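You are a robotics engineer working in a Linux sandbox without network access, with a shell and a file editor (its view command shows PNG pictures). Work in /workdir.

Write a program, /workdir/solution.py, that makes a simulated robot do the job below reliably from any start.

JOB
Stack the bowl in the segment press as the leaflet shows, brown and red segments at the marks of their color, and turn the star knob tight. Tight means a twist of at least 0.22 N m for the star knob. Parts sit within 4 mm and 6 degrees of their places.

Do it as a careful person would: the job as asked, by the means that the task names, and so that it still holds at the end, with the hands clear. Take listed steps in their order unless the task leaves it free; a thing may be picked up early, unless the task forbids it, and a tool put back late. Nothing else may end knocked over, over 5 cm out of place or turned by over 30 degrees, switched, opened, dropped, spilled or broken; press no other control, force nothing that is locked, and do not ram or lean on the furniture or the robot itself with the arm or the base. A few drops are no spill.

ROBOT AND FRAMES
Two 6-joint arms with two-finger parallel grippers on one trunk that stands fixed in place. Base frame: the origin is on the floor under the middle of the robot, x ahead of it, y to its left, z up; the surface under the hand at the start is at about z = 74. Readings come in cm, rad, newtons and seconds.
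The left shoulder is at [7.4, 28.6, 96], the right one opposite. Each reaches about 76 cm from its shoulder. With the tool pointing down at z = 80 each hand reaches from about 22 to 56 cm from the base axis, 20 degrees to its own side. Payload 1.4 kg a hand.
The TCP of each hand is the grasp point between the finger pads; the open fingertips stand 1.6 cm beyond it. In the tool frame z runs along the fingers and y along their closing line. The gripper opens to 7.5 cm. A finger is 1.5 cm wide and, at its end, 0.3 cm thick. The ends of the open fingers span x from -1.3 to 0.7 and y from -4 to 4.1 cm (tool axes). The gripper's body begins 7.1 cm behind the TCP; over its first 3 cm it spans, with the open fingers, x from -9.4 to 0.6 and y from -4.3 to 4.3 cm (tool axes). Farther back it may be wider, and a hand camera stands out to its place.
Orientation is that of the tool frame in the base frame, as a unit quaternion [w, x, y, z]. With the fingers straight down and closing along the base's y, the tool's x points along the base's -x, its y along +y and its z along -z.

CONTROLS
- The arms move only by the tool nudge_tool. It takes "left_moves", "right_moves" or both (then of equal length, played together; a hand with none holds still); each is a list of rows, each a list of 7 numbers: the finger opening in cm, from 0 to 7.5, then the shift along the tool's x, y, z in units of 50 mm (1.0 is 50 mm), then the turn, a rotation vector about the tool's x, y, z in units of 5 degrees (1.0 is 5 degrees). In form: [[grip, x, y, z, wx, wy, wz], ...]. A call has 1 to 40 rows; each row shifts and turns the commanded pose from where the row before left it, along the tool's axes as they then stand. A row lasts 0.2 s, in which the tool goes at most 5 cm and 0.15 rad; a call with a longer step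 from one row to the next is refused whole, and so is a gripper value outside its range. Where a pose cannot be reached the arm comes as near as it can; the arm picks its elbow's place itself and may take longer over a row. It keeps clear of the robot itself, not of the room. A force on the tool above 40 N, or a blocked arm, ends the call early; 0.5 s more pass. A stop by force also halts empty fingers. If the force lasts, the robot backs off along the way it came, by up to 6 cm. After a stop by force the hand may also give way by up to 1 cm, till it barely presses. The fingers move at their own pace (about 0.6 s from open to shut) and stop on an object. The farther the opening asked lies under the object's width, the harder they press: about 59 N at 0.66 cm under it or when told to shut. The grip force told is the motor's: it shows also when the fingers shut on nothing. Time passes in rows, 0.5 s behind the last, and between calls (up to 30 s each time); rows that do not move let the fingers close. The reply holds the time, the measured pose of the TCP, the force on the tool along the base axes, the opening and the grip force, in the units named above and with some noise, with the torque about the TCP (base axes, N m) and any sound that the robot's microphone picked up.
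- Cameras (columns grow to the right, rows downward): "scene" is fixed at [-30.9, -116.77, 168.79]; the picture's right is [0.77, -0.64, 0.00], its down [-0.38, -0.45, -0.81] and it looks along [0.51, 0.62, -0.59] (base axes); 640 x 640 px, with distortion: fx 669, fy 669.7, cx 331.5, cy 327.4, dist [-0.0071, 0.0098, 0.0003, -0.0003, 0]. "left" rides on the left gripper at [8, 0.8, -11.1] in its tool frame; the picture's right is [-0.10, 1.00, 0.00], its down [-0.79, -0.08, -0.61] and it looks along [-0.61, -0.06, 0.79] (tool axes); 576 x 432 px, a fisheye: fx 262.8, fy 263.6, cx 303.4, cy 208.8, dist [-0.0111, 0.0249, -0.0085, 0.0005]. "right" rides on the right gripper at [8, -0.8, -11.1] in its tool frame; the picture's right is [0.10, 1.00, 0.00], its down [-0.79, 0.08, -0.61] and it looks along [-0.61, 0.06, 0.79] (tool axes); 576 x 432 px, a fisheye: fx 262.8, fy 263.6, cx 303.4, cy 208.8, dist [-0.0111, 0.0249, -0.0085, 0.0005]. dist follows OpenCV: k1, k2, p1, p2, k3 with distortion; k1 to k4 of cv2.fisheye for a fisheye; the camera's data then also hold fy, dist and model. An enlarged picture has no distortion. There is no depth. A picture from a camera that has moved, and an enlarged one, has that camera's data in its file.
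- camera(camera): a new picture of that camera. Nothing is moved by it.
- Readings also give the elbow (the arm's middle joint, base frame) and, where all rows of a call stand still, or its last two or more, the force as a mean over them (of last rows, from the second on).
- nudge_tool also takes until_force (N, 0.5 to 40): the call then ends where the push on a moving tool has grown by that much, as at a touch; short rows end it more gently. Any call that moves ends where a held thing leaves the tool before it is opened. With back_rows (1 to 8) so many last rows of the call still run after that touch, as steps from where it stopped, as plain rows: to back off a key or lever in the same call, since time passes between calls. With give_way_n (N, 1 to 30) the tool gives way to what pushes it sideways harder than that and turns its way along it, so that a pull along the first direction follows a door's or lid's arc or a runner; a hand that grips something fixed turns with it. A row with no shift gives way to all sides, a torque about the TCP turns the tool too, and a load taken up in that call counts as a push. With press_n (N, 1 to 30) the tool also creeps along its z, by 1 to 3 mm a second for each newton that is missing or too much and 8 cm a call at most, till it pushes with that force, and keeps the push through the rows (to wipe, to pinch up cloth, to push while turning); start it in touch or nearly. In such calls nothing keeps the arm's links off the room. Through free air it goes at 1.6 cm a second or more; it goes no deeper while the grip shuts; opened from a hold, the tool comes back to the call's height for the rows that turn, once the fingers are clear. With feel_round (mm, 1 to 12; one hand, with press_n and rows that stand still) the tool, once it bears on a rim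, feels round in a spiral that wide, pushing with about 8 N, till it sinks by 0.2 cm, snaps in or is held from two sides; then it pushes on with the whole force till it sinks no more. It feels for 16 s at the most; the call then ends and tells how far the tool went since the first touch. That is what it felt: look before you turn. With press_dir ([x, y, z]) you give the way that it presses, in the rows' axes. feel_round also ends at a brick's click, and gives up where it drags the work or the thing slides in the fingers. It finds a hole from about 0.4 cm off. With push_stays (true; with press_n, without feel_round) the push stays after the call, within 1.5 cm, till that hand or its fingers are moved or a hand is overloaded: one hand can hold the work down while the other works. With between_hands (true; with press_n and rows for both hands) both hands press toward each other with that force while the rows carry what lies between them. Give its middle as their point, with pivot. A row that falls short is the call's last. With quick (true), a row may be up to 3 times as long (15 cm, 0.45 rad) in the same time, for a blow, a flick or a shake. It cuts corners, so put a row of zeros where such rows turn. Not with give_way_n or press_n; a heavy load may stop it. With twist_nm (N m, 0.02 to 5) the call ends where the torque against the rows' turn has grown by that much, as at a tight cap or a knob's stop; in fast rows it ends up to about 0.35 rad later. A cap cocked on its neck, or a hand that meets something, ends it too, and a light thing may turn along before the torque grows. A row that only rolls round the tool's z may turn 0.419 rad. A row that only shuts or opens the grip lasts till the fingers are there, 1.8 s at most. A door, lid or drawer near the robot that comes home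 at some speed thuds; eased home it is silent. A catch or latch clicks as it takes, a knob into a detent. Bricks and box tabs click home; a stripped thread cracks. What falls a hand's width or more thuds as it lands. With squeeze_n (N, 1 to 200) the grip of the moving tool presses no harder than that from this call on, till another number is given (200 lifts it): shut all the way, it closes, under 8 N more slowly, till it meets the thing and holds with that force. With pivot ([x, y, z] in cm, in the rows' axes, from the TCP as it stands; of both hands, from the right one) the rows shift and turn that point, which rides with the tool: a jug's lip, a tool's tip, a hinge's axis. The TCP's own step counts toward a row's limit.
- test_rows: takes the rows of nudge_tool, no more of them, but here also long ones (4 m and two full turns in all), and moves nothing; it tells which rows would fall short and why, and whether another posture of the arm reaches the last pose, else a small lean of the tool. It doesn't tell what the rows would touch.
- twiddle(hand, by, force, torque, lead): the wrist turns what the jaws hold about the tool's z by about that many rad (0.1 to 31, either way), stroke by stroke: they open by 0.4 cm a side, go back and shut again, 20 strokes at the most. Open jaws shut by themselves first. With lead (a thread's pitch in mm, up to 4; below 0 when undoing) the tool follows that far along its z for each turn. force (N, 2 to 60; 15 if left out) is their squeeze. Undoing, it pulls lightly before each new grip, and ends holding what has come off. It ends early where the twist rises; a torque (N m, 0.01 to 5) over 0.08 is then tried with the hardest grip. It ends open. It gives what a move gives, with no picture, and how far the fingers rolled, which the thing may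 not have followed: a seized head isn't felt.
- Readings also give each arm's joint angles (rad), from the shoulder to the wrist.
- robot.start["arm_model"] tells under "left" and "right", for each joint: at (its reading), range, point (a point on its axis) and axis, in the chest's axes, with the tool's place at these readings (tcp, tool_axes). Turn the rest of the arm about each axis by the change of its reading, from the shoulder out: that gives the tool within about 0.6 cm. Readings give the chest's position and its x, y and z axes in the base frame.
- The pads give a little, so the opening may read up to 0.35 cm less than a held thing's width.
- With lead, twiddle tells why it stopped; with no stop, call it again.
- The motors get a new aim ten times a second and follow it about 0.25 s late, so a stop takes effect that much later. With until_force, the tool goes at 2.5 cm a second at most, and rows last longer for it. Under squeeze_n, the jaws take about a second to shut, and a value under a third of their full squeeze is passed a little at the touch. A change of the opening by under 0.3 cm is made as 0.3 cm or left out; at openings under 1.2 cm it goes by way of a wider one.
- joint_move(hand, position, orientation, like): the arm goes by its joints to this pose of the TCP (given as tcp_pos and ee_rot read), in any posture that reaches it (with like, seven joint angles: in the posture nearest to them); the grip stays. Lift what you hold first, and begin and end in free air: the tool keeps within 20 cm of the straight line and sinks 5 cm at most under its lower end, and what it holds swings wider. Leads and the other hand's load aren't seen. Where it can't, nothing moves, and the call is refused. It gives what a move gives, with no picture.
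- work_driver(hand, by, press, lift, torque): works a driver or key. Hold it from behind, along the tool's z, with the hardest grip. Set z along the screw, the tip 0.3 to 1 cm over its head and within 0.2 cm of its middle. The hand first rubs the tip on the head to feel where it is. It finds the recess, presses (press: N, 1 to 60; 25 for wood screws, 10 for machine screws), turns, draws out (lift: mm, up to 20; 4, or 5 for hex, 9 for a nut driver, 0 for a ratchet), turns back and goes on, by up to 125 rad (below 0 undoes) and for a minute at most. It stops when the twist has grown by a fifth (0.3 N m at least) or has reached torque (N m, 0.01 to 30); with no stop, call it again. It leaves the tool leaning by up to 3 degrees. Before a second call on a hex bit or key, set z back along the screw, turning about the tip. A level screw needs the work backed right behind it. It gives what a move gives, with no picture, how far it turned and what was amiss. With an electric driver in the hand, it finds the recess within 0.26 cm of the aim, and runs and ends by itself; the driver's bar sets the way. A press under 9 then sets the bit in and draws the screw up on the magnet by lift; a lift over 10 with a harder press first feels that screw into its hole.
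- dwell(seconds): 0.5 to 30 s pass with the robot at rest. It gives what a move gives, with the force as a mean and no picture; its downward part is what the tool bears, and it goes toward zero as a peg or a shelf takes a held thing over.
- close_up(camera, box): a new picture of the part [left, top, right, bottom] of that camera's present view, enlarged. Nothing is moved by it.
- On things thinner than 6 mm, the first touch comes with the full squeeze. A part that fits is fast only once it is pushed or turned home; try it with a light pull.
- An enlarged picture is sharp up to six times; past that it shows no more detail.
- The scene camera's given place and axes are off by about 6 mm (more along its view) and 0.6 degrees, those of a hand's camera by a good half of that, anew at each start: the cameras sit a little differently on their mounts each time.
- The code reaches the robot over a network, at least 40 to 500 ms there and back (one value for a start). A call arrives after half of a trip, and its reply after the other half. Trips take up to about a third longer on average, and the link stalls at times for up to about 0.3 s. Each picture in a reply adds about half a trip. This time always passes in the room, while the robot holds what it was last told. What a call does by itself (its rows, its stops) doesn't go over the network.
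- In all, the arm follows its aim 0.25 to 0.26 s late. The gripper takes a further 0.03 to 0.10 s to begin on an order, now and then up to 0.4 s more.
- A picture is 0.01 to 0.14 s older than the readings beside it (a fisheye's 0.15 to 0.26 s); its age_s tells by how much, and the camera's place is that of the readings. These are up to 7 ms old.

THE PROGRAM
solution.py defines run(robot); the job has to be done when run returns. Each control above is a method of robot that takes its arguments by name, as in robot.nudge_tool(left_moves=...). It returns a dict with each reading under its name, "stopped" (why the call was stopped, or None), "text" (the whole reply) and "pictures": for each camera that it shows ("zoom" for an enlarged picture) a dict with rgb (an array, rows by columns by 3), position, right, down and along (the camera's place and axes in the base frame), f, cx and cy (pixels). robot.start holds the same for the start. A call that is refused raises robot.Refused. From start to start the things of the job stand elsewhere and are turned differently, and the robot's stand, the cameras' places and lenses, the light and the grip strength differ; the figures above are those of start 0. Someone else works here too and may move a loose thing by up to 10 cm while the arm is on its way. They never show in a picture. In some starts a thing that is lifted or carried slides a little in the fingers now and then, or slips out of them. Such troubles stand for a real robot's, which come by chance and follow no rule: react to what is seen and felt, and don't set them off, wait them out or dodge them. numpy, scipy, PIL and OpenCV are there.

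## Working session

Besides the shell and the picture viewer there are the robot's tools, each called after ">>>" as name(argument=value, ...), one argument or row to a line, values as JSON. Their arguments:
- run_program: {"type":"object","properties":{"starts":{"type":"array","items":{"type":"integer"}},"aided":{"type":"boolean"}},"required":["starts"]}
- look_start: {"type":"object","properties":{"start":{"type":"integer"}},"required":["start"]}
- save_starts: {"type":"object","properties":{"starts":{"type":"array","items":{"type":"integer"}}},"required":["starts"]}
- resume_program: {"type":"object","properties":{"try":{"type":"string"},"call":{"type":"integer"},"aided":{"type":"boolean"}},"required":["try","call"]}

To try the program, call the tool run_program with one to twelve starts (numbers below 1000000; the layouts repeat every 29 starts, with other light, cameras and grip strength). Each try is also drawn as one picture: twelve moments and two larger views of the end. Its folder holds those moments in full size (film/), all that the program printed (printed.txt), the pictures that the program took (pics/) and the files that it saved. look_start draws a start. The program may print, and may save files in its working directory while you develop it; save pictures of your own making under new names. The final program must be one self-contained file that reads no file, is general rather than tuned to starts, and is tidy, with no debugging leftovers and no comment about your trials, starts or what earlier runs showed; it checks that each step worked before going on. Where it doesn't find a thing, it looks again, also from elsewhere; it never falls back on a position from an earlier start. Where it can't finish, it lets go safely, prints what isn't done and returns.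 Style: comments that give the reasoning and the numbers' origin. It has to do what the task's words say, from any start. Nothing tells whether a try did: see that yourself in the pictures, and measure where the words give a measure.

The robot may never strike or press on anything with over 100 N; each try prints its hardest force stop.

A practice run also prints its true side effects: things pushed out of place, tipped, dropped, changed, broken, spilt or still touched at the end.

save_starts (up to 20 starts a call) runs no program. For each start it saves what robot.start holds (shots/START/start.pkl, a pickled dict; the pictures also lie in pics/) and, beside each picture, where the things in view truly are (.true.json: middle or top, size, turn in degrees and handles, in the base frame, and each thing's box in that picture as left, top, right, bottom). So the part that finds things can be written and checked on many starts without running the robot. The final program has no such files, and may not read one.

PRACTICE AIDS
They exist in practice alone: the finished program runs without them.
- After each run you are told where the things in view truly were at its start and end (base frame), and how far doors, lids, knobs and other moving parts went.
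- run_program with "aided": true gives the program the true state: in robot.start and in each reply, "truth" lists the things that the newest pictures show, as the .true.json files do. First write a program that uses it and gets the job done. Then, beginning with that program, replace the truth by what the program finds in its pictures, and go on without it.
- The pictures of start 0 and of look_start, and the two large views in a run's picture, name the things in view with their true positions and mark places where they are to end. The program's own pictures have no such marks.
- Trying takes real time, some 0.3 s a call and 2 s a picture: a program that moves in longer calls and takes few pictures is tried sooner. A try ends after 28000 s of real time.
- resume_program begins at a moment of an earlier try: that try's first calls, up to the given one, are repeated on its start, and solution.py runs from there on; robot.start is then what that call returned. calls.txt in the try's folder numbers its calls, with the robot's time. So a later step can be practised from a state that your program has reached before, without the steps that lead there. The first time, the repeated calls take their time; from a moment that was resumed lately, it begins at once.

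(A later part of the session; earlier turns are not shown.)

```bash
cd /workdir/dev; cat src/30_view.py src/35_press.py
```

```text
# ---------------------------------------------------------------------------------------------
# Pictures, and fitting a shape's edges to them.
# ---------------------------------------------------------------------------------------------
def camera_pose(picture):
    axes = np.array([picture["right"], picture["down"], picture["along"]]).T
    return pose(Rotation.from_matrix(axes).as_matrix(), picture["position"])


# Each material's colours lie along a line in (ln R/G, ln G/B), with the grey of the board at zero.
HUES = {"grey": (-0.02, -0.02, 0.04, 0.03), "green": (-0.22, 0.18, -0.14, 0.22), "maple": (0.05, 0.19, 0.26, 0.5),
        "walnut": (0.19, 0.1, 0.41, 0.35), "padauk": (0.58, 0.12, 1.0, 0.38), "orange": (0.56, 0.48, 0.83, 1.2),
        "yellow": (0.12, 0.85, 0.25, 1.5)}


def hue_table():
    grid = np.stack(np.mgrid[:256, :256], -1) / 100 - 0.6
    distances = []
    for line in HUES.values():
        start, span = np.array(line[:2]), np.subtract(line[2:], line[:2])
        share = np.clip((grid - start) @ span / (span @ span), 0, 1)
        distances.append(np.linalg.norm(grid - start - share[..., None] * span, axis=-1))
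    return np.argmin(distances, 0)


HUE_TABLE = hue_table()


def chroma(rgb, grey):
    logs = np.log((rgb + np.float32(4)) / np.asarray(grey, np.float32))
    return logs[..., :2] - logs[..., 1:]


class View:
    """A square picture free of distortion, with the pose of its camera and a mask of what the hand hides."""

    def __init__(self, rgb, f, centre, camera, grey):
        self.rgb, self.f, self.centre, self.pose, self.grey = rgb, float(f), np.array(centre, float), camera, grey
        self.size = rgb.shape[0]
        self.blind = np.zeros(rgb.shape[:2], np.uint8)
        self.maps = {}

    def smooth(self):
        return cv2.GaussianBlur(self.rgb.astype(np.float32), (0, 0), 1.2)

    def slopes(self):
        """Slopes relative to the brightness around, so that a contrast is the same in light and in shade
        (the 14 keeps the grain in black down), split into brightness and two colour parts."""
        around = cv2.blur(cv2.blur(self.smooth, (13, 13)), (13, 13)) + 14
        mix = np.array([[1 / 3, 1 / 3, 1 / 3], [1.3, -1.3, 0], [0, 1.3, -1.3]], np.float32)
        return [cv2.transform(cv2.Sobel(self.smooth, -1, *order, scale=1 / 8) / around, mix)
                for order in ((1, 0), (0, 1))]

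    def hues(self):
        index = np.clip((chroma(self.smooth, self.grey) + 0.6) * 100, 0, 255).astype(np.uint8)
        return HUE_TABLE[index[..., 0], index[..., 1]]

    def mask(self, colour):
        return self.hues == list(HUES).index(colour)

    def edge_map(self, sector, width):
        """From 0 to 1, whether an edge with one of eight directions passes within about width pixels."""
        if (sector, width) not in self.maps:
            nx, ny = float(np.cos(sector * np.pi / 8)), float(np.sin(sector * np.pi / 8))
            dx, dy = self.slopes
            power = np.maximum(np.square(dx * nx + dy * ny).sum(-1) - 2 * np.square(dy * nx - dx * ny).sum(-1), 0)
            strength = np.where(self.blind > 0, 0.3, power / (power + 0.03 ** 2)).astype(np.float32)
            self.maps[sector, width] = cv2.blur(cv2.dilate(strength, np.ones((width, width))), (width, width))
        return self.maps[sector, width]

    def towards(self, point, radius, scale):
        """The view of a camera in the same place that looks straight at a point, at scale pixels per cm."""
        size, distance = int(2 * radius * scale) + 1, norm(point - self.eye)
        camera = pose(turn_onto(self.pose[:3, 2], unit(point - self.eye)) @ self.pose[:3, :3], self.eye)
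        part = View(np.zeros((size, size, 3)), scale * distance, [size // 2] * 2, camera, self.grey)
        pixels = self.project(self.eye + 10 * part.rays(np.stack(np.mgrid[:size, :size][::-1], -1)))
        shrink = self.scale(point) / scale
        source = cv2.GaussianBlur(self.rgb, (0, 0), 0.4 * shrink) if shrink > 1.5 else self.rgb
        part.rgb = cv2.remap(source, pixels.astype(np.float32), None, cv2.INTER_LINEAR, None, cv2.BORDER_REPLICATE)
        part.blind = (~self.shows(pixels, 1)).astype(np.uint8)
        return part

    @property
    def eye(self):
        return self.pose[:3, 3]

    def project(self, points):
        local = (np.asarray(points, float) - self.eye) @ self.pose[:3, :3]
        return self.centre + self.f * local[..., :2] / np.maximum(local[..., 2:], 0.5)

    def rays(self, pixels):
        flat = (np.asarray(pixels, float) - self.centre) / self.f
        return unit(np.concatenate([flat, np.ones_like(flat[..., :1])], -1)) @ self.pose[:3, :3].T

    def on_level(self, pixels, z):
        rays = self.rays(pixels)
        return self.eye + rays * ((z - self.eye[2]) / rays[..., 2:])

    def scale(self, point):
        """Pixels per cm at a point."""
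        return self.f / max((point - self.eye) @ self.pose[:3, 2], 0.5)

    def shows(self, pixels, border=3):
        inside = ((pixels > border) & (pixels < self.size - 1 - border)).all(-1)
        index = np.clip(pixels, 0, self.size - 1).astype(int)
        return inside & (self.blind[index[..., 1], index[..., 0]] == 0)

    def silhouette(self, solids, T, first=None):
        """A mask of the solids, or of the first so many of them."""
        mask = np.zeros((self.size, self.size), np.uint8)
        for corners in solids.corners[:first]:
            pixels = np.clip(self.project(carry(T, corners)), -4000, 4000)
            cv2.fillConvexPoly(mask, cv2.convexHull(np.round(pixels * 4).astype(np.int32)), 1, shift=2)
        return mask

    def contrast(self, pixels, normals):
        """How strong an edge with that normal is at those pixels; crossing edges count against it."""
        where = pixels.astype(np.float32)
        dx, dy = (cv2.remap(s, where, None, cv2.INTER_LINEAR) for s in self.slopes)
        nx, ny = normals[..., :1].astype(np.float32), normals[..., 1:].astype(np.float32)
        across, along = dx * nx + dy * ny, dy * nx - dx * ny
        return np.sqrt(np.maximum((across ** 2).sum(-1) - 2 * (along ** 2).sum(-1), 0))


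class Outline:
    """The edge points of a posed shape that a view shows, with their normals in the picture."""

    def __init__(self, view, shape, T, hiders=(), most=700):
        index, outer = shape.visible(carry(inverse(T), view.eye))
        keep = view.shows(view.project(carry(T, shape.points[index])))
        for solids, where in hiders:
            back = inverse(where)
            keep &= ~solids.hides(carry(back @ T, shape.points[index]), carry(back, view.eye), 0.03)
        stride = int(keep.sum()) // most + 1
        self.index, self.outer = index[keep][::stride], outer[keep][::stride]
        self.points = carry(T, shape.points[self.index])
        self.pixels = view.project(self.points)
        along = shape.along[self.index] @ T[:3, :3].T
        self.normals = unit(view.project(self.points + 0.01 * along) - self.pixels)[:, ::-1] * [1, -1]
        # The points of an edge that runs along the line of sight crowd together, so they count for less.
        self.weights = np.linalg.norm(np.cross(along, unit(self.points - view.eye)), axis=1) + 0.01
        self.view, self.origin = view, T[:3, 3]

    def __len__(self):
        return len(self.index)

    def jacobian(self):
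        """How far each point moves along its normal for a step of the shape (see nudged)."""
        view = self.view
        local = (self.points - view.eye) @ view.pose[:3, :3]
        outward = -(self.normals * local[:, :2]).sum(1) / local[:, 2]
        push = (view.f / local[:, 2:] * np.c_[self.normals, outward]) @ view.pose[:3, :3].T
        return np.c_[push, np.cross(self.points - self.origin, push)]

    def edges(self, reach):
        """The picture's edges on each normal: their offsets in pixels, and weights from 0 to 1."""
        offsets = np.arange(-reach - 1, reach + 2)
        pixels = self.pixels[:, None] + offsets[None, :, None] * self.normals[:, None]
        along = 2.0 * (self.normals[:, ::-1] * [1, -1])[:, None]
        strength = sum(self.view.contrast(pixels + k * along, self.normals[:, None]) for k in (-1, 0, 1)) / 3
        before, here, after = strength[:, :-2], strength[:, 1:-1], strength[:, 2:]
        peak = (here > before) & (here >= after) & self.view.shows(pixels[:, 1:-1])
        fine = 0.5 * (before - after) / np.minimum(before - 2 * here + after, -1e-6)
        # After the blur, a step of 10 % in tone rises by 0.025 a pixel; grain stays under half of that.
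        return offsets[1:-1] + np.clip(fine, -0.5, 0.5), peak * here ** 2 / (here ** 2 + 0.02 ** 2) * (here > 0.006)


class Fit:
    """A pose found in a picture. match is the share of the visible edge points that lie on an edge."""

    def __init__(self, T, match=0.0, count=0, information=None):
        self.pose, self.match, self.count, self.information = T, match, count, information
        self.score = 0.0


def fit_edges(view, shape, guess, spread, reach=8, hiders=(), prior=None):
    """Pull a shape's edges onto the picture's, first softly from reach pixels away, then sharply.

    spread (six values, as a step) tells how far the pose may be from prior, which is guess unless given.
    """
    T, prior = guess, guess if prior is None else prior
    stiffness = np.diag(1 / np.square(spread)) if np.ndim(spread) == 1 else np.linalg.inv(spread)
    widths = np.geomspace(max(reach / 2, 1.2), 0.9, 3 if reach < 8 else 4)
    for width in widths:
        outline = Outline(view, shape, T, hiders)
        if len(outline) < 12:
            return Fit(guess)
        offsets, weights = outline.edges(int(2.5 * width) + 2)
        J, step, pull = outline.jacobian(), np.zeros(6), gap(T, prior)
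        # Neighbouring points share their errors, so all of them count as 40 independent ones at the most.
        share = min(1.0, 40 / len(outline)) / width ** 2
        for _ in range(8):
            near = weights * np.exp(-0.5 * ((offsets - (J @ step)[:, None]) / width) ** 2)
            total = near.sum(1)
            target = (near * offsets).sum(1) / np.maximum(total, 1e-9)
            trust = share * outline.weights * total / (total + 0.25)
            information = J.T @ (trust[:, None] * J)
            step = np.linalg.solve(information + stiffness, J.T @ (trust * target) + stiffness @ pull)
        T = nudged(T, step)
    hits = (weights * (np.abs(offsets - (J @ step)[:, None]) < 1.6)).max(1)
    # One long edge fits almost anywhere, so the direction that fits worst counts as well.
    ways = np.round(np.arctan2(*outline.normals.T) / (np.pi / 4)) % 4
    shares = [outline.weights * (ways == way) / outline.weights.sum() for way in range(4)]
    worst = min(hits @ share / share.sum() for share in shares if share.sum() > 0.1)
    return Fit(T, float(0.6 * hits @ sum(shares) + 0.4 * worst), len(outline), information)


def edge_scores(outline, shifts, width):
    """The share of an outline that lies on the picture's edges, for each shift in pixels."""
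    sectors = np.round(np.arctan2(outline.normals[:, 1], outline.normals[:, 0]) / (np.pi / 8)).astype(int) % 8
    scores = np.zeros(len(shifts))
    for sector in np.unique(sectors):
        where = (outline.pixels[sectors == sector][:, None] + shifts).astype(np.float32)
        scores += cv2.remap(outline.view.edge_map(sector, width), where, None, cv2.INTER_NEAREST).sum(0)
    return scores / max(len(outline), 1)


def square_grid(reach, step):
    line = step * np.arange(-(reach // step), reach // step + 1)
    return np.stack(np.meshgrid(line, line), -1).reshape(-1, 2)


def swung(view, T, pixels):
    """T moved across the line of sight by so many pixels."""
    centre = view.project(T[:3, 3])
    return pose(T[:3, :3], view.eye + view.rays(centre + pixels) * norm(T[:3, 3] - view.eye))


def slide_onto_edges(view, shape, guess, reach, hiders=(), tries=3):
    """Poses within reach cm across the line of sight at which the shape's edges fit best."""
    pixel_reach = reach * view.scale(guess[:3, 3])
    step = max(2, int(pixel_reach / 25))
    shifts = square_grid(pixel_reach, step)
    scores = edge_scores(Outline(view, shape, guess, hiders, most=220), shifts, step // 2 * 2 + 3)
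    found = []
    for _ in range(tries):
        best = shifts[scores.argmax()]
        scores[np.linalg.norm(shifts - best, axis=1) < max(8, pixel_reach / 6)] = -1
        found.append(swung(view, guess, best))
    return found
# ---------------------------------------------------------------------------------------------
# The press. Its origin is on the board under the rod, its x points at a red mark. The sizes of
# the press and of the parts are measured from enlarged pictures of them.
# ---------------------------------------------------------------------------------------------
TABLE, BOARD = 74.0, 75.5
BASE_TOP, FLOOR, BOSS_TOP, FENCE_TOP, DIVIDER_TOP, ROD_TOP = 1.96, 2.6, 3.0, 3.21, 3.5, 15.8
POCKETS = 30 * DEG * np.arange(12)  # marks alternate with plain pockets: red, plain, brown, plain
FLOOR_MARK, FENCE_MARK = rectangle(5.96, 7.34, -1.0, 1.0), rectangle(8.18, 8.74, -1.3, 1.3)


def press_shape():
    base, plate, rod = rectangle(-9.5, 9.5, -9.5, 9.5), regular(9.39, 36), regular(0.487, 16)
    boss, fence = regular(5.38 / np.cos(15 * DEG), 12, 15 * DEG), rectangle(8.02, 8.89, -1.93, 1.93)
    edges = painted(base, BASE_TOP) + painted(plate, FLOOR) + painted(boss, BOSS_TOP)
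    edges += [e for e in prism_edges(rod, BOSS_TOP + 0.3, ROD_TOP - 1.0) if e[4]]
    solids = [prism_corners(base, 0, BASE_TOP), prism_corners(regular(9.39, 12), BASE_TOP, FLOOR),
              prism_corners(boss, FLOOR, BOSS_TOP), prism_corners(regular(0.487, 8), BOSS_TOP, ROD_TOP)]
    for number, angle in enumerate(POCKETS):
        T = spin(Z * angle)
        edges += placed(T, painted(fence, FENCE_TOP))
        solids.append(carry(T, prism_corners(fence, FLOOR, FENCE_TOP)))
        solids.append(carry(T @ spin(Z * 15 * DEG), box(5.45, 8.55, -0.1, 0.1, FLOOR, DIVIDER_TOP - 0.05)))
        if number % 2 == 0:
            edges += placed(T, painted(FLOOR_MARK, FLOOR + 0.01) + painted(FENCE_MARK, FENCE_TOP + 0.01))
    for x, y in rectangle(-8.25, 8.25, -8.25, 8.25):
        edges += placed(shift([x, y, 0]), painted(regular(0.6, 6), 2.36))
    return Shape(edges, solids)


PRESS = press_shape()


def from_above(views, level, corner, cells, cell):
    """The views laid onto a level plane, rows along x and columns along y, and which cells they cover."""
    rows, columns = np.mgrid[:cells[0], :cells[1]]
    points = np.stack([corner[0] + cell * rows, corner[1] + cell * columns, np.full(rows.shape, level)], -1)
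    picture, seen = np.zeros(points.shape, np.float32), np.zeros(rows.shape, bool)
    for view in views:
        pixels = view.project(points).astype(np.float32)
        shown = view.shows(pixels) & ~seen
        smooth = cv2.GaussianBlur(view.rgb, (0, 0), 2.0)
        picture[shown] = cv2.remap(smooth, pixels, None, cv2.INTER_LINEAR)[shown]
        seen |= shown
    return picture, seen


def guess_press(views, near, reach):
    """The pose within reach of near at which a drawing of the press from above fits best, and how well."""
    cell, half = 0.5, 23
    cells = 2 * (int(reach / cell) + half) + 1
    corner = np.asarray(near[:2]) - cell * (cells // 2)
    picture, seen = from_above(views, BOARD + FLOOR, corner, (cells, cells), cell)
    if seen.sum() < 500:
        return 0.0, None
    picture[~seen] = np.median(picture[seen], axis=0)

    def features(rgb):
        red = np.maximum(rgb[..., 0] - rgb[..., 1], 0)
        return cv2.GaussianBlur(np.dstack([rgb[..., 1], 2 * red]), (0, 0), 1.0)

    picture, best = features(picture), (0.0, None)
    for yaw in np.arange(0, 120, 5) * DEG:
        drawing = np.full((2 * half + 1, 2 * half + 1, 3), 90, np.float32)
        patches = [(0, regular(9.2), (200, 200, 200))]
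        patches += [(angle, mark, (75, 60, 55) if number % 2 else (200, 60, 50))
                    for number, angle in enumerate(POCKETS[::2]) for mark in (FLOOR_MARK, FENCE_MARK)]
        for angle, polygon, colour in patches:
            pixels = (np.array(polygon) @ turn(Z * (yaw + angle))[:2, :2].T / cell + half)[:, ::-1]
            cv2.fillConvexPoly(drawing, np.round(16 * pixels).astype(np.int32), colour, shift=4)
        scores = cv2.matchTemplate(picture, features(drawing), cv2.TM_CCOEFF_NORMED)
        row, column = np.unravel_index(scores.argmax(), scores.shape)
        if scores[row, column] > best[0]:
            place = corner + cell * (np.array([row, column]) + half)
            best = float(scores[row, column]), pose(turn(Z * yaw), [*place, BOARD])
    return best


def find_press(view, near, reach, hiders=()):
    """Fit the press to a view that shows all of it. The marks repeat every 120 degrees; the base does not."""
    score, guess = guess_press([view], near, reach)
    if score < 0.3:
        return Fit(None)
    loose = [3, 3, 3, 0.1, 0.1, 0.1]
    rough = fit_edges(view, PRESS, guess, loose, 24).pose
    turned = [rough @ spin(Z * third * 120 * DEG) for third in range(3)]
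    fits = [fit_edges(view, PRESS, T, loose, 8, [(solids, T @ seat) for solids, seat in hiders]) for T in turned]
    return max(fits, key=lambda fit: fit.match)
```

```bash
cd /workdir/dev; cat src/38_find.py src/70_sight.py
```

```text
# ---------------------------------------------------------------------------------------------
# Finding the board and the parts in pictures.
# ---------------------------------------------------------------------------------------------
class Ground:
    """The board of about 86 x 39 cm on the table; its origin is the middle of its top."""

    def __init__(self, views, near):
        """The board is where a frame of the table's green fits round a field without green."""
        cell, corner, self.half = 0.25, np.asarray(near[:2]) - [45, 75], np.array([19.5, 43.0])
        picture, seen = from_above(views, BOARD, corner, (400, 600), cell)
        red_green, green_blue = np.moveaxis(chroma(picture, [1, 1, 1]), -1, 0)
        green = (red_green < -0.07) & (red_green - green_blue < -0.2)
        votes, best = (seen * np.where(green, 1, -0.5)).astype(np.float32), -np.inf
        for yaw in np.arange(-12, 12.1, 0.5) * DEG:
            local = (np.stack(np.mgrid[-130:131, -205:206], -1) * cell) @ turn(Z * yaw)[:2, :2]
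            outside = (np.abs(local) - self.half).max(-1)
            scores = cv2.matchTemplate(votes, (np.sign(outside) * (np.abs(outside) < 3)).astype(np.float32),
                                       cv2.TM_CCORR)
            if scores.max() > best:
                best, index = scores.max(), np.unravel_index(scores.argmax(), scores.shape)
                self.pose = pose(turn(Z * yaw), [*(corner + cell * np.add(index, [130, 205])), BOARD])
        # The table reaches toward the robot as far as most of what is seen before the board is green.
        local = (corner + cell * np.argwhere(seen) - self.pose[:2, 3]) @ self.pose[:2, :2]
        votes = np.where(green[seen], 1, -0.7) * (np.abs(local[:, 1]) < 50)
        front = max(np.arange(-33, -23, 0.25), key=lambda x: votes[local[:, 0] > x].sum() - 3 * x)
        self.field = Solids([prism_corners(rectangle(front, 26, -58, 58), -9, 9)])

    def trim(self, views):
        """Move each edge to where the board's grey ends."""
        edges, offsets = np.zeros((2, 2)), np.arange(-2.5, 2.5, 0.1)
        for axis, side in np.ndindex(2, 2):
            along = np.arange(2 - self.half[1 - axis], self.half[1 - axis] - 2, 0.5)
            local = np.zeros((len(offsets), len(along), 3))
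            local[..., axis], local[..., 1 - axis] = (2 * side - 1) * (self.half[axis] + offsets[:, None]), along
            votes = -0.01 * np.sign(offsets)
            for view in views:
                pixels = view.project(carry(self.pose, local))
                column, row = np.moveaxis(np.clip(pixels, 0, view.size - 1).astype(int), -1, 0)
                grey = view.mask("grey")[row, column] & (view.smooth[row, column, 1] > 0.4 * view.grey[1])
                votes += (view.shows(pixels).all(0) * (grey - 0.3)).sum(1)
            edges[axis, side] = self.half[axis] + offsets[np.cumsum(votes).argmax()] + 0.1
        self.pose, self.half = self.pose @ shift([*(edges[:, 1] - edges[:, 0]) / 2, 0]), edges.mean(1)
        self.corners = np.c_[np.multiply(rectangle(-1, 1, -1, 1), self.half), np.zeros(4)]
        self.solids = Solids([prism_corners(self.corners[:, :2], TABLE - BOARD, 0)])

    def outside(self, points):
        """How far points lie outside the board's outline; negative over it."""
        return (np.abs(carry(inverse(self.pose), points)[..., :2]) - self.half).max(-1)

    def level(self, points):
        return np.where(self.outside(points) < 0, BOARD, TABLE)

    def grey(self, views):
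        """The board's colour in these views; most of it is bare."""
        points = carry(self.pose, [[x, y, 0] for x in range(-18, 19) for y in range(-42, 43)])
        pixels = [(view, view.project(points)) for view in views]
        colours = np.vstack([view.rgb[tuple(p[view.shows(p)].astype(int).T[::-1])] for view, p in pixels]) + 4.0
        hues = chroma(colours, [1, 1, 1])
        return np.median(colours[np.abs(hues - np.median(hues, 0)).max(1) < 0.06], 0)

    def holds(self, points):
        """Whether parts may lie there: on the board or on a strip of the table round it."""
        return self.field.distance(carry(inverse(self.pose), points)) < 0

    def region(self, view, test):
        """The pixels whose point at the board's height passes a test."""
        points = view.on_level(np.stack(np.mgrid[2:view.size:4, 2:view.size:4][::-1], -1), BOARD)
        passed = test(points.reshape(-1, 3)).reshape(points.shape[:2]).astype(np.uint8)
        return cv2.resize(passed, (view.size, view.size), interpolation=cv2.INTER_NEAREST) > 0

    def colour(self, view, colour):
        """Which pixels have a material's colour, and which of them cannot be told from the board's edge.

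        Steel and black are greys. They stand out against the table, and against the board by their brightness.
        """
        if colour not in view.maps:
            if colour in HUES:
                mask = view.mask(colour)
            else:
                value, board = view.smooth.mean(-1), self.region(view, lambda points: self.outside(points) < 0)
                grey, reach = view.mask("grey"), int(5 * view.scale(view.on_level(np.full(2, view.size / 2), BOARD)))
                bare = (grey & board).astype(np.float32) + 1e-3
                for _ in range(2):
                    around = cv2.blur(value * bare, (2 * reach + 1,) * 2) / cv2.blur(bare, (2 * reach + 1,) * 2)
                    bare *= np.where(np.abs(value - around) < 0.15 * around, 1, 0.1)
                if colour == "black":
                    mask = grey & (value < np.where(board, 0.75 * around, 0.7 * view.grey[1]))
                else:
                    mask = np.where(board, (value > 1.12 * around) & (grey | view.mask("green")), grey & (value > 40))
            rim = self.rim(view) if colour in ("maple", "steel") else np.zeros_like(mask)
            view.maps[colour] = mask, rim & ~(mask & (value > 1.12 * around)) if colour == "steel" else rim
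        return view.maps[colour]

    def rim(self, view):
        """The pixels of the board's edge, whose plywood looks like maple."""
        mask = np.zeros((view.size, view.size), np.uint8)
        for a, b in zip(self.corners, np.roll(self.corners, -1, 0)):
            line = carry(self.pose, np.linspace(a, b, 30))
            line = line[(line - view.eye) @ view.pose[:3, 2] > 4]
            facing = np.cross(self.pose[:3, :3] @ (b - a), Z) @ (view.eye - carry(self.pose, a)) > 0
            for piece in zip(line, line[1:]):
                pixels = view.project(np.vstack([piece, piece - Z * (BOARD - TABLE) * facing]))
                hull = cv2.convexHull(np.clip(pixels, -3000, 3000).astype(np.int32))
                cv2.fillConvexPoly(mask, hull, 1)
                cv2.polylines(mask, [hull], True, 1, int(np.clip(0.9 * view.scale(piece[0]), 1, 100)))
        return mask > 0


def in_line(view, point, radius, bodies):
    """The bodies that overlap, as the camera sees them, a ball round a point."""
    ray, out = unit(point - view.eye), []
    for solids, T in bodies:
        middle = carry(T, solids.middle) - view.eye
        if middle @ ray > -solids.radius and norm(np.cross(middle, ray)) < solids.radius + 1.2 * radius:
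            out.append((solids, T))
    return out


def covered(view, bodies, grown=0.0):
    """The pixels that show the bodies, or lie within grown cm of them."""
    mask = np.zeros((view.size, view.size), np.uint8)
    for solids, T in bodies:
        middle = carry(T, solids.middle)
        if (middle - view.eye) @ view.pose[:3, 2] > 0.6 * solids.radius:
            pixels = 2 * int(min(grown * view.scale(middle), 25)) + 1
            mask |= cv2.dilate(view.silhouette(solids, T), np.ones((pixels, pixels)))
    return mask > 0


def band_round(silhouette, pixels):
    return cv2.dilate(silhouette, np.ones((2 * pixels + 3,) * 2)) - cv2.dilate(silhouette, np.ones((3, 3)))


def rate(view, kind, fit, others, ground):
    """Give a fit its score from 0 to 1: its edges match, it has its colour, and that colour ends with it."""
    silhouette = view.silhouette(kind.solids, fit.pose)
    mask, rim = ground.colour(view, kind.colour)
    judged = (view.blind == 0) & ~others & ~rim
    inside = (cv2.erode(silhouette, np.ones((3, 3))) > 0) & judged
    if inside.sum() > 0.3 * silhouette.sum() and fit.count:
        band = (band_round(silhouette, max(2, int(0.4 * view.scale(fit.pose[:3, 3])))) > 0) & judged
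        spill = (mask & band).sum() / max(band.sum(), 1)
        # Half of the washer may mirror the table.
        fill = min(1.0, 0.1 + mask[inside].mean() * (1.7 if kind is WASHER else 1))
        whole = 1 - 0.4 * view.blind[silhouette > 0].mean()
        fit.score = (0.3 + 0.7 * fit.match) * fill * whole * (1 - (0.3 if kind is KNOB else 0.6) * spill)
    return fit


def orientations(kind, leaning, rests=None):
    """Poses on z = 0 in which the part may lie; leaning ones are tipped over an edge."""
    poses = []
    for down in kind.rests[:rests]:
        repeats = kind.folds if abs(down[2]) > 0.99 else 1 + kind.flips * (abs(down[0]) > 0.99)
        yaws = np.arange(0, 360 / repeats, min(15, 120 / repeats) * (1 + leaning)) if repeats else [0]
        poses += [kind.lying(down, yaw * DEG) for yaw in yaws]
    if leaning:
        tilt = np.arctan2(1.5, 1.1 * kind.radius)
        turned = [turn(polar(tilt, way)) @ T[:3, :3] for T in poses for way in POCKETS[::2]]
        poses = [pose(R, Z * kind.drop(R)) for R in turned]
    return poses


def search(view, kind, point, reach, bodies, ground, guesses=None):
    """The best fit of a part within reach of a point, from any rest or from the guessed poses.

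    Outlines are compared in a small picture. Parts at the board's edge or on the press may lean.
    """
    small = view.towards(point, kind.radius + reach + 1.2, np.clip(45 / kind.radius, 9, 18))
    bodies = in_line(view, point, kind.radius + reach, bodies)
    in_front = [(solids, T) for solids, T in bodies if solids is not PRESS.solids]
    others, scale = covered(small, in_front), small.scale(point)
    mask, rim = ground.colour(small, kind.colour)
    colour = np.where((small.blind > 0) | others | rim, 0.4, mask).astype(np.float32)
    uneven = abs(ground.outside(point)) < kind.radius or point[2] > BOARD + kind.half + 1.5

    def best_of(poses, tilt, tries=5):
        ranked = []
        for T in poses:
            silhouette, cut = small.silhouette(kind.solids, T), int(reach * scale)
            template = silhouette - 0.7 * band_round(silhouette, int(0.5 * scale)).astype(np.float32)
            fills = cv2.matchTemplate(colour, template[cut:-cut, cut:-cut], cv2.TM_CCORR) / silhouette.sum()
            shifts = np.subtract(cv2.minMaxLoc(fills)[3], cut) + square_grid(12 if kind is WASHER else 4, 2)
            edges = edge_scores(Outline(small, kind.shape, T, most=90), shifts, 3)
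            ranked.append((fills.max() + edges.max(), swung(small, T, shifts[edges.argmax()])))
        fits = []
        for _, T in sorted(ranked, key=lambda entry: -entry[0])[:tries]:
            spread = [1.5, 1.5, 1.0 if uneven else 0.25, tilt, tilt, 0.3]
            if guesses is None and not uneven:
                T[:3, 3] = small.on_level(small.project(T[:3, 3]), ground.level(point) + kind.drop(T))
            if tilt > 0.1:
                T = fit_edges(small, kind.shape, T, spread, 9, bodies).pose
            fits.append(rate(small, kind, fit_edges(small, kind.shape, T, spread, 6, bodies), others, ground))
        return max(fits, key=lambda fit: fit.score), tilt

    def laid(poses):
        floor = max(ground.level(point), point[2] - kind.half - 1.0) if uneven else ground.level(point)
        return [pose(T[:3, :3], small.on_level(small.centre, floor + T[2, 3])) for T in poses]

    poses = guesses or laid(orientations(kind, False))
    fit, tilt = best_of(poses, 0.015)
    if uneven:
        # A free tilt always fits a little better, so it has to win clearly.
        loose = [best_of(poses, 0.2)]
        if guesses is None and max(fit.score, loose[0][0].score) < 0.85:
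            loose.append(best_of(laid(orientations(kind, True)), 0.2, 12))
        fit, tilt = max([(fit, tilt)] + loose, key=lambda entry: entry[0].score - 0.2 * entry[1])
    if fit.count and view.scale(point) > 1.2 * scale:
        spread = [1.5, 1.5, 1.0 if uneven else 0.25, tilt, tilt, 0.3]
        fine = fit_edges(view, kind.shape, fit.pose, spread, int(2.5 * view.scale(point) / scale), bodies)
        fit.pose, fit.information = fine.pose, fine.information
    return fit


def resting_point(view, pixel, kind, bodies, ground):
    """Where a part's middle is, if it shows at that pixel and rests on the ground or on a body."""
    points = view.on_level(np.tile(pixel, (60, 1)), np.linspace(BOARD + 14, TABLE, 60)[:, None])
    under = points - Z * kind.half
    borne = under[:, 2] <= ground.level(points) + 0.15
    for solids, T in bodies:
        borne |= solids.distance(carry(inverse(T), under)) < -0.05
    return points[borne.argmax()]


def seeds(view, kind, bodies, ground, anywhere):
    """Places in a view where a part may be that the bodies do not explain: (promise, point, reach).

    The press and its marks show many colours, so it is searched only if the part may be anywhere.
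    """
    mask, rim = ground.colour(view, kind.colour)
    alike = [other.solids for other in STOCK if other.colour == kind.colour]
    known = [(solids, T) for solids, T in bodies if not anywhere or solids in alike]
    mask = mask & ~rim & ground.region(view, ground.holds) & (view.blind == 0) & ~covered(view, known, 0.5)
    masks = [mask]
    if kind is WASHER:  # a sharp edge parts it from a patch of light beside it
        masks.append(mask & (np.hypot(*(slope[..., 0] for slope in view.slopes)) < 0.02))
    border = cv2.dilate(np.pad(view.blind[2:-2, 2:-2], 2, constant_values=1), np.ones((5, 5))) > 0
    found = []
    for mask in masks:
        opened = cv2.morphologyEx(mask.astype(np.uint8), cv2.MORPH_OPEN, np.ones((3, 3)))
        _, labels, boxes, _ = cv2.connectedComponentsWithStats(opened)
        for label in 1 + np.flatnonzero(boxes[1:, 4] > 25):
            x, y, width, height, area = boxes[label]
            point = resting_point(view, [x + width / 2, y + height / 2], kind, bodies if anywhere else [], ground)
            scale, cut = view.scale(point), label in labels[border]
            size = max(width, height) / scale / 2
            if size < 2.5 * kind.radius + 3 and area / scale ** 2 > 0.4 * kind.radius ** 2:
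                promise = (0.4 if cut else 1) / norm(point - view.eye)
                found.append((promise, point, np.clip(size - 0.7 * kind.radius, 1.6, 5) + 2 * cut))
    return found


def discover(views, kind, bodies, ground, least=0.55, anywhere=False):
    """Fits of all parts of a kind that the views show besides the bodies, the best first."""
    found, tried = [], []
    for _ in range(3):  # parts that touch form one blob, which gives them up one after the other
        known = list(bodies) + [(kind.solids, fit.pose) for fit in found]
        places = [(*seed, view) for view in views for seed in seeds(view, kind, known, ground, anywhere)]
        before = len(found)
        for _, point, reach, view in sorted(places, key=lambda place: -place[0])[:30]:
            if any(norm(point - fit.pose[:3, 3]) < kind.radius for fit in found[before:]) or \
                    any(view is old and norm(point - spot) < 0.7 for old, spot in tried):
                continue
            tried.append((view, point))
            fit = search(view, kind, point, reach, list(bodies) + [(kind.solids, f.pose) for f in found], ground)
            apart = all(norm(fit.pose[:3, 3] - other.pose[:3, 3]) > max(1.9, 0.8 * kind.radius) for other in found)
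            if fit.score > least and apart and ground.holds(fit.pose[None, :3, 3])[0]:
                found.append(fit)
        if len(found) == before:
            break
    return sorted(found, key=lambda fit: -fit.score)
# ---------------------------------------------------------------------------------------------
# Keeping track of the press and the parts with the hands' cameras.
# ---------------------------------------------------------------------------------------------
DOWN = np.diag([-1.0, 1, -1])  # fingers straight down, camera toward the robot


class Stuck(Exception):
    """The job cannot go on."""


class Lookout:
    def __init__(self, robot):
        self.arms = [Arm(robot, side) for side in ("left", "right")]
        self.room, self.gauge = Room(self.arms), Gauge(self.arms)
        self.random = np.random.default_rng(0)

    def overhead(self, arm, bearing):
        """Joint angles from which the camera sees a third of the table; bearing counts outward."""
        bearing *= np.sign(arm.foot[1])
        R = turn(Z * bearing) @ turn(-Y * 12 * DEG) @ DOWN
        return arm.joints_for(pose(R, arm.foot * [1, 1, 0] + polar(16, bearing, 113) - R @ arm.mount[:3, 3]))

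    def travel(self, arm, goal, thing=None, grip=None, pace=0.7):
        """Go to joint angles by a clear way, with the other arm parked. Returns whether the arm got there."""
        other = self.arms[1 - self.arms.index(arm)]
        for mover, q in ((other, self.overhead(other, 55 * DEG)), (arm, goal)):
            if mover is arm or np.abs(mover.joints - q).max() > 0.2:
                opening = max(mover.opening, mover.grip) if grip is None else mover.opening
                way = self.room.route(mover, q, opening, *((thing, grip) if mover is arm else ()))
                if way is None or mover.follow(way, pace):
                    return False
        return True

    def vantages(self, arm, point, distance):
        """Joint angles from which the camera sees a point from about that far, the best first."""
        count, random = 3000, self.random
        toward = np.arctan2(*(point - arm.foot)[1::-1])
        sights = np.array([polar(np.sin(slant), way, -np.cos(slant)) for slant, way in zip(
            random.uniform(0, 62 * DEG, count), toward + random.normal(0, 0.6, count))])
        ranges = distance * random.uniform(0.85, 1.9, count)
        seen = arm.mount[:3, :3] @ unit([0, -0.5, 1])  # the point is to show well clear of the fingers
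        tools = np.tile(np.eye(4), (count, 1, 1))
        for T, sight, roll, far in zip(tools, sights, random.uniform(-2, 2, count), ranges):
            R = turn(Z * (toward + roll)) @ DOWN
            T[:3, :3] = turn_onto(R @ seen, sight) @ R
            T[:3, 3] = point - far * sight - T[:3, :3] @ arm.mount[:3, 3]
        joints = arm.joints_for(tools)
        costs = 3 * np.abs(ranges / distance - 1) + 1.5 * (1 + sights[:, 2]) + 0.2 * np.abs(joints[:, 5])
        obstacles = self.room.obstacles()
        for number in np.argsort(np.where(arm.leeway(joints) > 0.12, costs, np.inf)):
            if arm.leeway(joints[number]) > 0.12 and \
                    self.room.clearance(arm, joints[number], 3, obstacles, 3.5, None, 3.5) >= 3.5:
                yield joints[number]

    def visit(self, arm, point, distance, count):
        """Take the arm to several vantages that differ from each other, pausing at each."""
        visited = []
        for q in self.vantages(arm, point, distance):
            if all(norm((q - old) * [3, 2, 2, 1.5, 2, 1]) > 1.3 for old in visited) and self.travel(arm, q):
                visited.append(q)
                yield
                if len(visited) == count:
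                    return

    def tiles(self, arm):
        """Six pictures that cover what the arm can see of the table, each with the readings it was taken at."""
        views = []
        for bearing in (45, 0, -45):
            if self.travel(arm, self.overhead(arm, bearing * DEG), pace=1):
                views += [arm.window([left, -1.0], [left + 1.2, 0.2]) for left in (-1.15, -0.05)]
        return views

    def prepare(self):
        """Raise the hands, find the press, calibrate both arms on it, and map the board."""
        room = self.room
        for arm in self.arms:
            arm.anchor()
            if arm.tool[2, 3] < 98:
                arm.glide(shift(Z * (98 - arm.tool[2, 3])) @ arm.tool, 0.5)
        views = []
        for arm in self.arms:
            arm.set_grip(3.5)
            if self.travel(arm, self.overhead(arm, -20 * DEG)):
                for _ in range(3):
                    if arm.find_mount() or not self.travel(arm, arm.joints + [0.15, 0, 0, 0, 0, 0]):
                        break
            arm.grip = 0.0  # shut fingers hide the least
            views += self.tiles(arm)
        score, guess = guess_press(views, [42, 0], 55)
        if guess is None:
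            raise Stuck("the press was not found")
        room.press = guess
        self.gauge.forget_press(guess)
        for arm in sorted(self.arms, key=lambda arm: norm(arm.foot - guess[:3, 3])):
            if not self.study_press(arm, 4):
                raise Stuck("the press was not recognised from close by")
        for view in views:
            view.pose = view.arm.camera_at(*view.readings)
        room.ground = Ground(views, room.press[:3, 3])
        for arm in self.arms:
            arm.grey[:] = room.ground.grey([view for view in views if view.arm is arm])
        room.ground.trim(views)
        for kind, count in STOCK.items():
            fits = discover(views, kind, room.bodies(), room.ground)[:count]
            room.things += [Thing(kind, fit.pose) for fit in fits]
            room.things += [Thing(kind, None) for _ in range(count - len(fits))]

    def study_press(self, arm, count):
        """Look at the whole press from several sides. Returns whether it was seen."""
        room, seen = self.room, 0
        for _ in self.visit(arm, room.press[:3, 3] + 3 * Z, 33, count + 3):
            centre = room.press[:3, 3]
            view = arm.look([centre + offset for offset in (15 * X, -15 * X, 15 * Y, -15 * Y, 17 * Z)])
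            fit = find_press(view, centre, 8, [(t.kind.solids, t.seat) for t in room.things if t.seat is not None])
            if fit.match > 0.5:
                self.gauge.update(arm, view, fit)
                room.move_press(self.gauge.press)
                seen += 1
            if seen == count:
                break
        return seen > 0

    def see_press(self, arm, view, held=None):
        """The press's pose in a picture taken close over it, or None."""
        room = self.room
        hiders = [t.body for t in room.things if not t.lost and t is not held] + ([held.body] if held else [])
        spread = [0.6, 0.6, 0.6, 0.012, 0.012, 0.03]
        fit = fit_edges(view, PRESS, room.press, spread, 12, hiders)
        if fit.match < 0.6:
            others = [fit_edges(view, PRESS, T, spread, 12, hiders)
                      for T in slide_onto_edges(view, PRESS, room.press, 2, hiders)]
            fit = max([fit] + others, key=lambda fit: fit.match)
        if fit.match < 0.42 or fit.count < 100:
            return None
        self.gauge.update(arm, view, fit)
        room.move_press(self.gauge.press)
        return fit.pose

    def see_held(self, view, plan, doubt):
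        """Take the grip from a picture. The pads square the part, but it may slide and turn between them.

        Close over the press, marks and shadows pass for the part's edges. So a new grip is believed only if it
        fits better by doubt than the known one does.
        """
        arm, kind = plan.arm, plan.thing.kind
        guess, R = arm.tool @ inverse(plan.grip), arm.tool[:3, :3]
        lever = guess[:3, 3] - carry(arm.tool, Z * (TIP - 0.6))
        mix = np.block([[R, np.cross(R.T, lever).T], [np.zeros((3, 3)), R]])
        square = 0.15 if plan.pinch.cost >= 6 else 0.04
        spread = mix @ np.diag(np.square([0.4, 0.15, 0.4, square, 0.2, square])) @ mix.T
        # The fingers hide only what lies behind them, and the part is partly before them.
        fingers = [(Solids(finger_solids(arm.opening + 0.1)), arm.tool)]
        view.blind, blind = np.zeros_like(view.blind), view.blind
        best = kept = fit_edges(view, kind.shape, guess, [0.015] * 3 + [0.004] * 3, 3, fingers)
        if kept.match + doubt < 0.85:
            best = fit_edges(view, kind.shape, guess, spread, 12, fingers)
        if max(best.match, kept.match + doubt) < 0.65:
            tilted = [nudged(guess, mix @ [0, 0, 0, 0, angle, 0]) for angle in (-0.5, -0.25, 0, 0.25, 0.5)]
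            starts = [T for start in tilted for T in slide_onto_edges(view, kind.shape, start, 1.2, fingers, 2)]
            others = [fit_edges(view, kind.shape, T, spread, 12, fingers) for T in starts]
            best = max([best] + others, key=lambda other: other.match + 0.04 * (other is best))
        view.blind = blind
        if best.match <= max(kept.match + doubt, 0.35):
            best, kept.pose = kept, guess
        plan.thing.pose = kind.like(best.pose, guess)
        plan.grip = inverse(plan.thing.pose) @ arm.tool
        return best

    def sits(self, arm, view, thing, seat):
        """How well a view shows a part in its seat, within the seat's own play of about 1 mm."""
        kind, press = thing.kind, self.see_press(arm, view)
        press = self.room.press if press is None else press
        T, others = kind.like(press @ seat.pose, thing.pose), self.room.bodies(thing)
        spread = [0.08, 0.08, 0.03 + 0.1 * (seat.gate > 2.5 or kind in RINGS), 0.01, 0.01, 0.03]
        fit = fit_edges(view, kind.shape, T, spread, 6, others)
        miss = gap(fit.pose, kind.like(T, fit.pose))
        return fit, miss

    def refit(self, view, thing, careful):
        """Fit a resting thing near its last pose, and failing that in any pose."""
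        kind, room, point = thing.kind, self.room, thing.pose[:3, 3]
        fit = search(view, kind, point, 1.8, room.bodies(thing), room.ground, [thing.pose])
        if fit.score < (0.75 if careful else 0.55):
            other = search(view, kind, point, 2.5, room.bodies(thing), room.ground)
            fit = other if other.score > fit.score + 0.03 else fit
        return fit

    def observe(self, arm, view, target=None, held=None):
        """Bring the loose things near the hand up to date, and find those that are not where they were."""
        room = self.room
        near = [t for t in room.things if t.seat is None and not t.lost and t is not held
                and norm(t.pose[:3, 3] - arm.tool[:3, 3]) < 14 + t.kind.radius]
        for thing in sorted(near, key=lambda t: t is not target):
            shape, hiders = thing.kind.shape, in_line(view, thing.pose[:3, 3], thing.kind.radius, room.bodies(thing))
            whole = len(shape.visible(carry(inverse(thing.pose), view.eye))[0])
            if thing is target or len(Outline(view, shape, thing.pose, hiders, 9999)) > 0.8 * whole:
                fit = self.refit(view, thing, thing is target)
                thing.lost = fit.score < 0.45
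                if fit.score > 0.65 or (thing is target and not thing.lost):
                    thing.pose = thing.kind.like(fit.pose, thing.pose)
        self.recover([view])

    def recover(self, views, anywhere=False):
        """Give what the views show besides the known things to the lost ones."""
        for kind in STOCK:
            lost = [t for t in self.room.things if t.lost and t.kind is kind]
            if lost:
                for fit in discover(views, kind, self.room.bodies(), self.room.ground, 0.6, anywhere)[:len(lost)]:
                    thing = min(lost, key=lambda t: np.inf if t.pose is None else norm((t.pose - fit.pose)[:3, 3]))
                    thing.pose, thing.lost = fit.pose, False
                    lost.remove(thing)

    def hunt(self, thing):
        """Look for a lost thing round its last place, then over the whole table."""
        if thing.pose is not None:
            point = np.r_[thing.pose[:2, 3], BOARD]
            arm = min(self.arms, key=lambda arm: norm(arm.foot - point))
            arm.grip = 0.0
            for _ in self.visit(arm, point, 30, 3):
                view = arm.look([point + polar(15, angle) for angle in POCKETS])
                for anywhere in (False, norm(point - self.room.press[:3, 3]) < 22):
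                    self.recover([view], anywhere)
                if not thing.lost:
                    return
        for arm in self.arms:
            arm.grip = 0.0
            views = self.tiles(arm)
            for anywhere in (False, True):
                self.recover(views, anywhere)
            if not thing.lost:
                return
```

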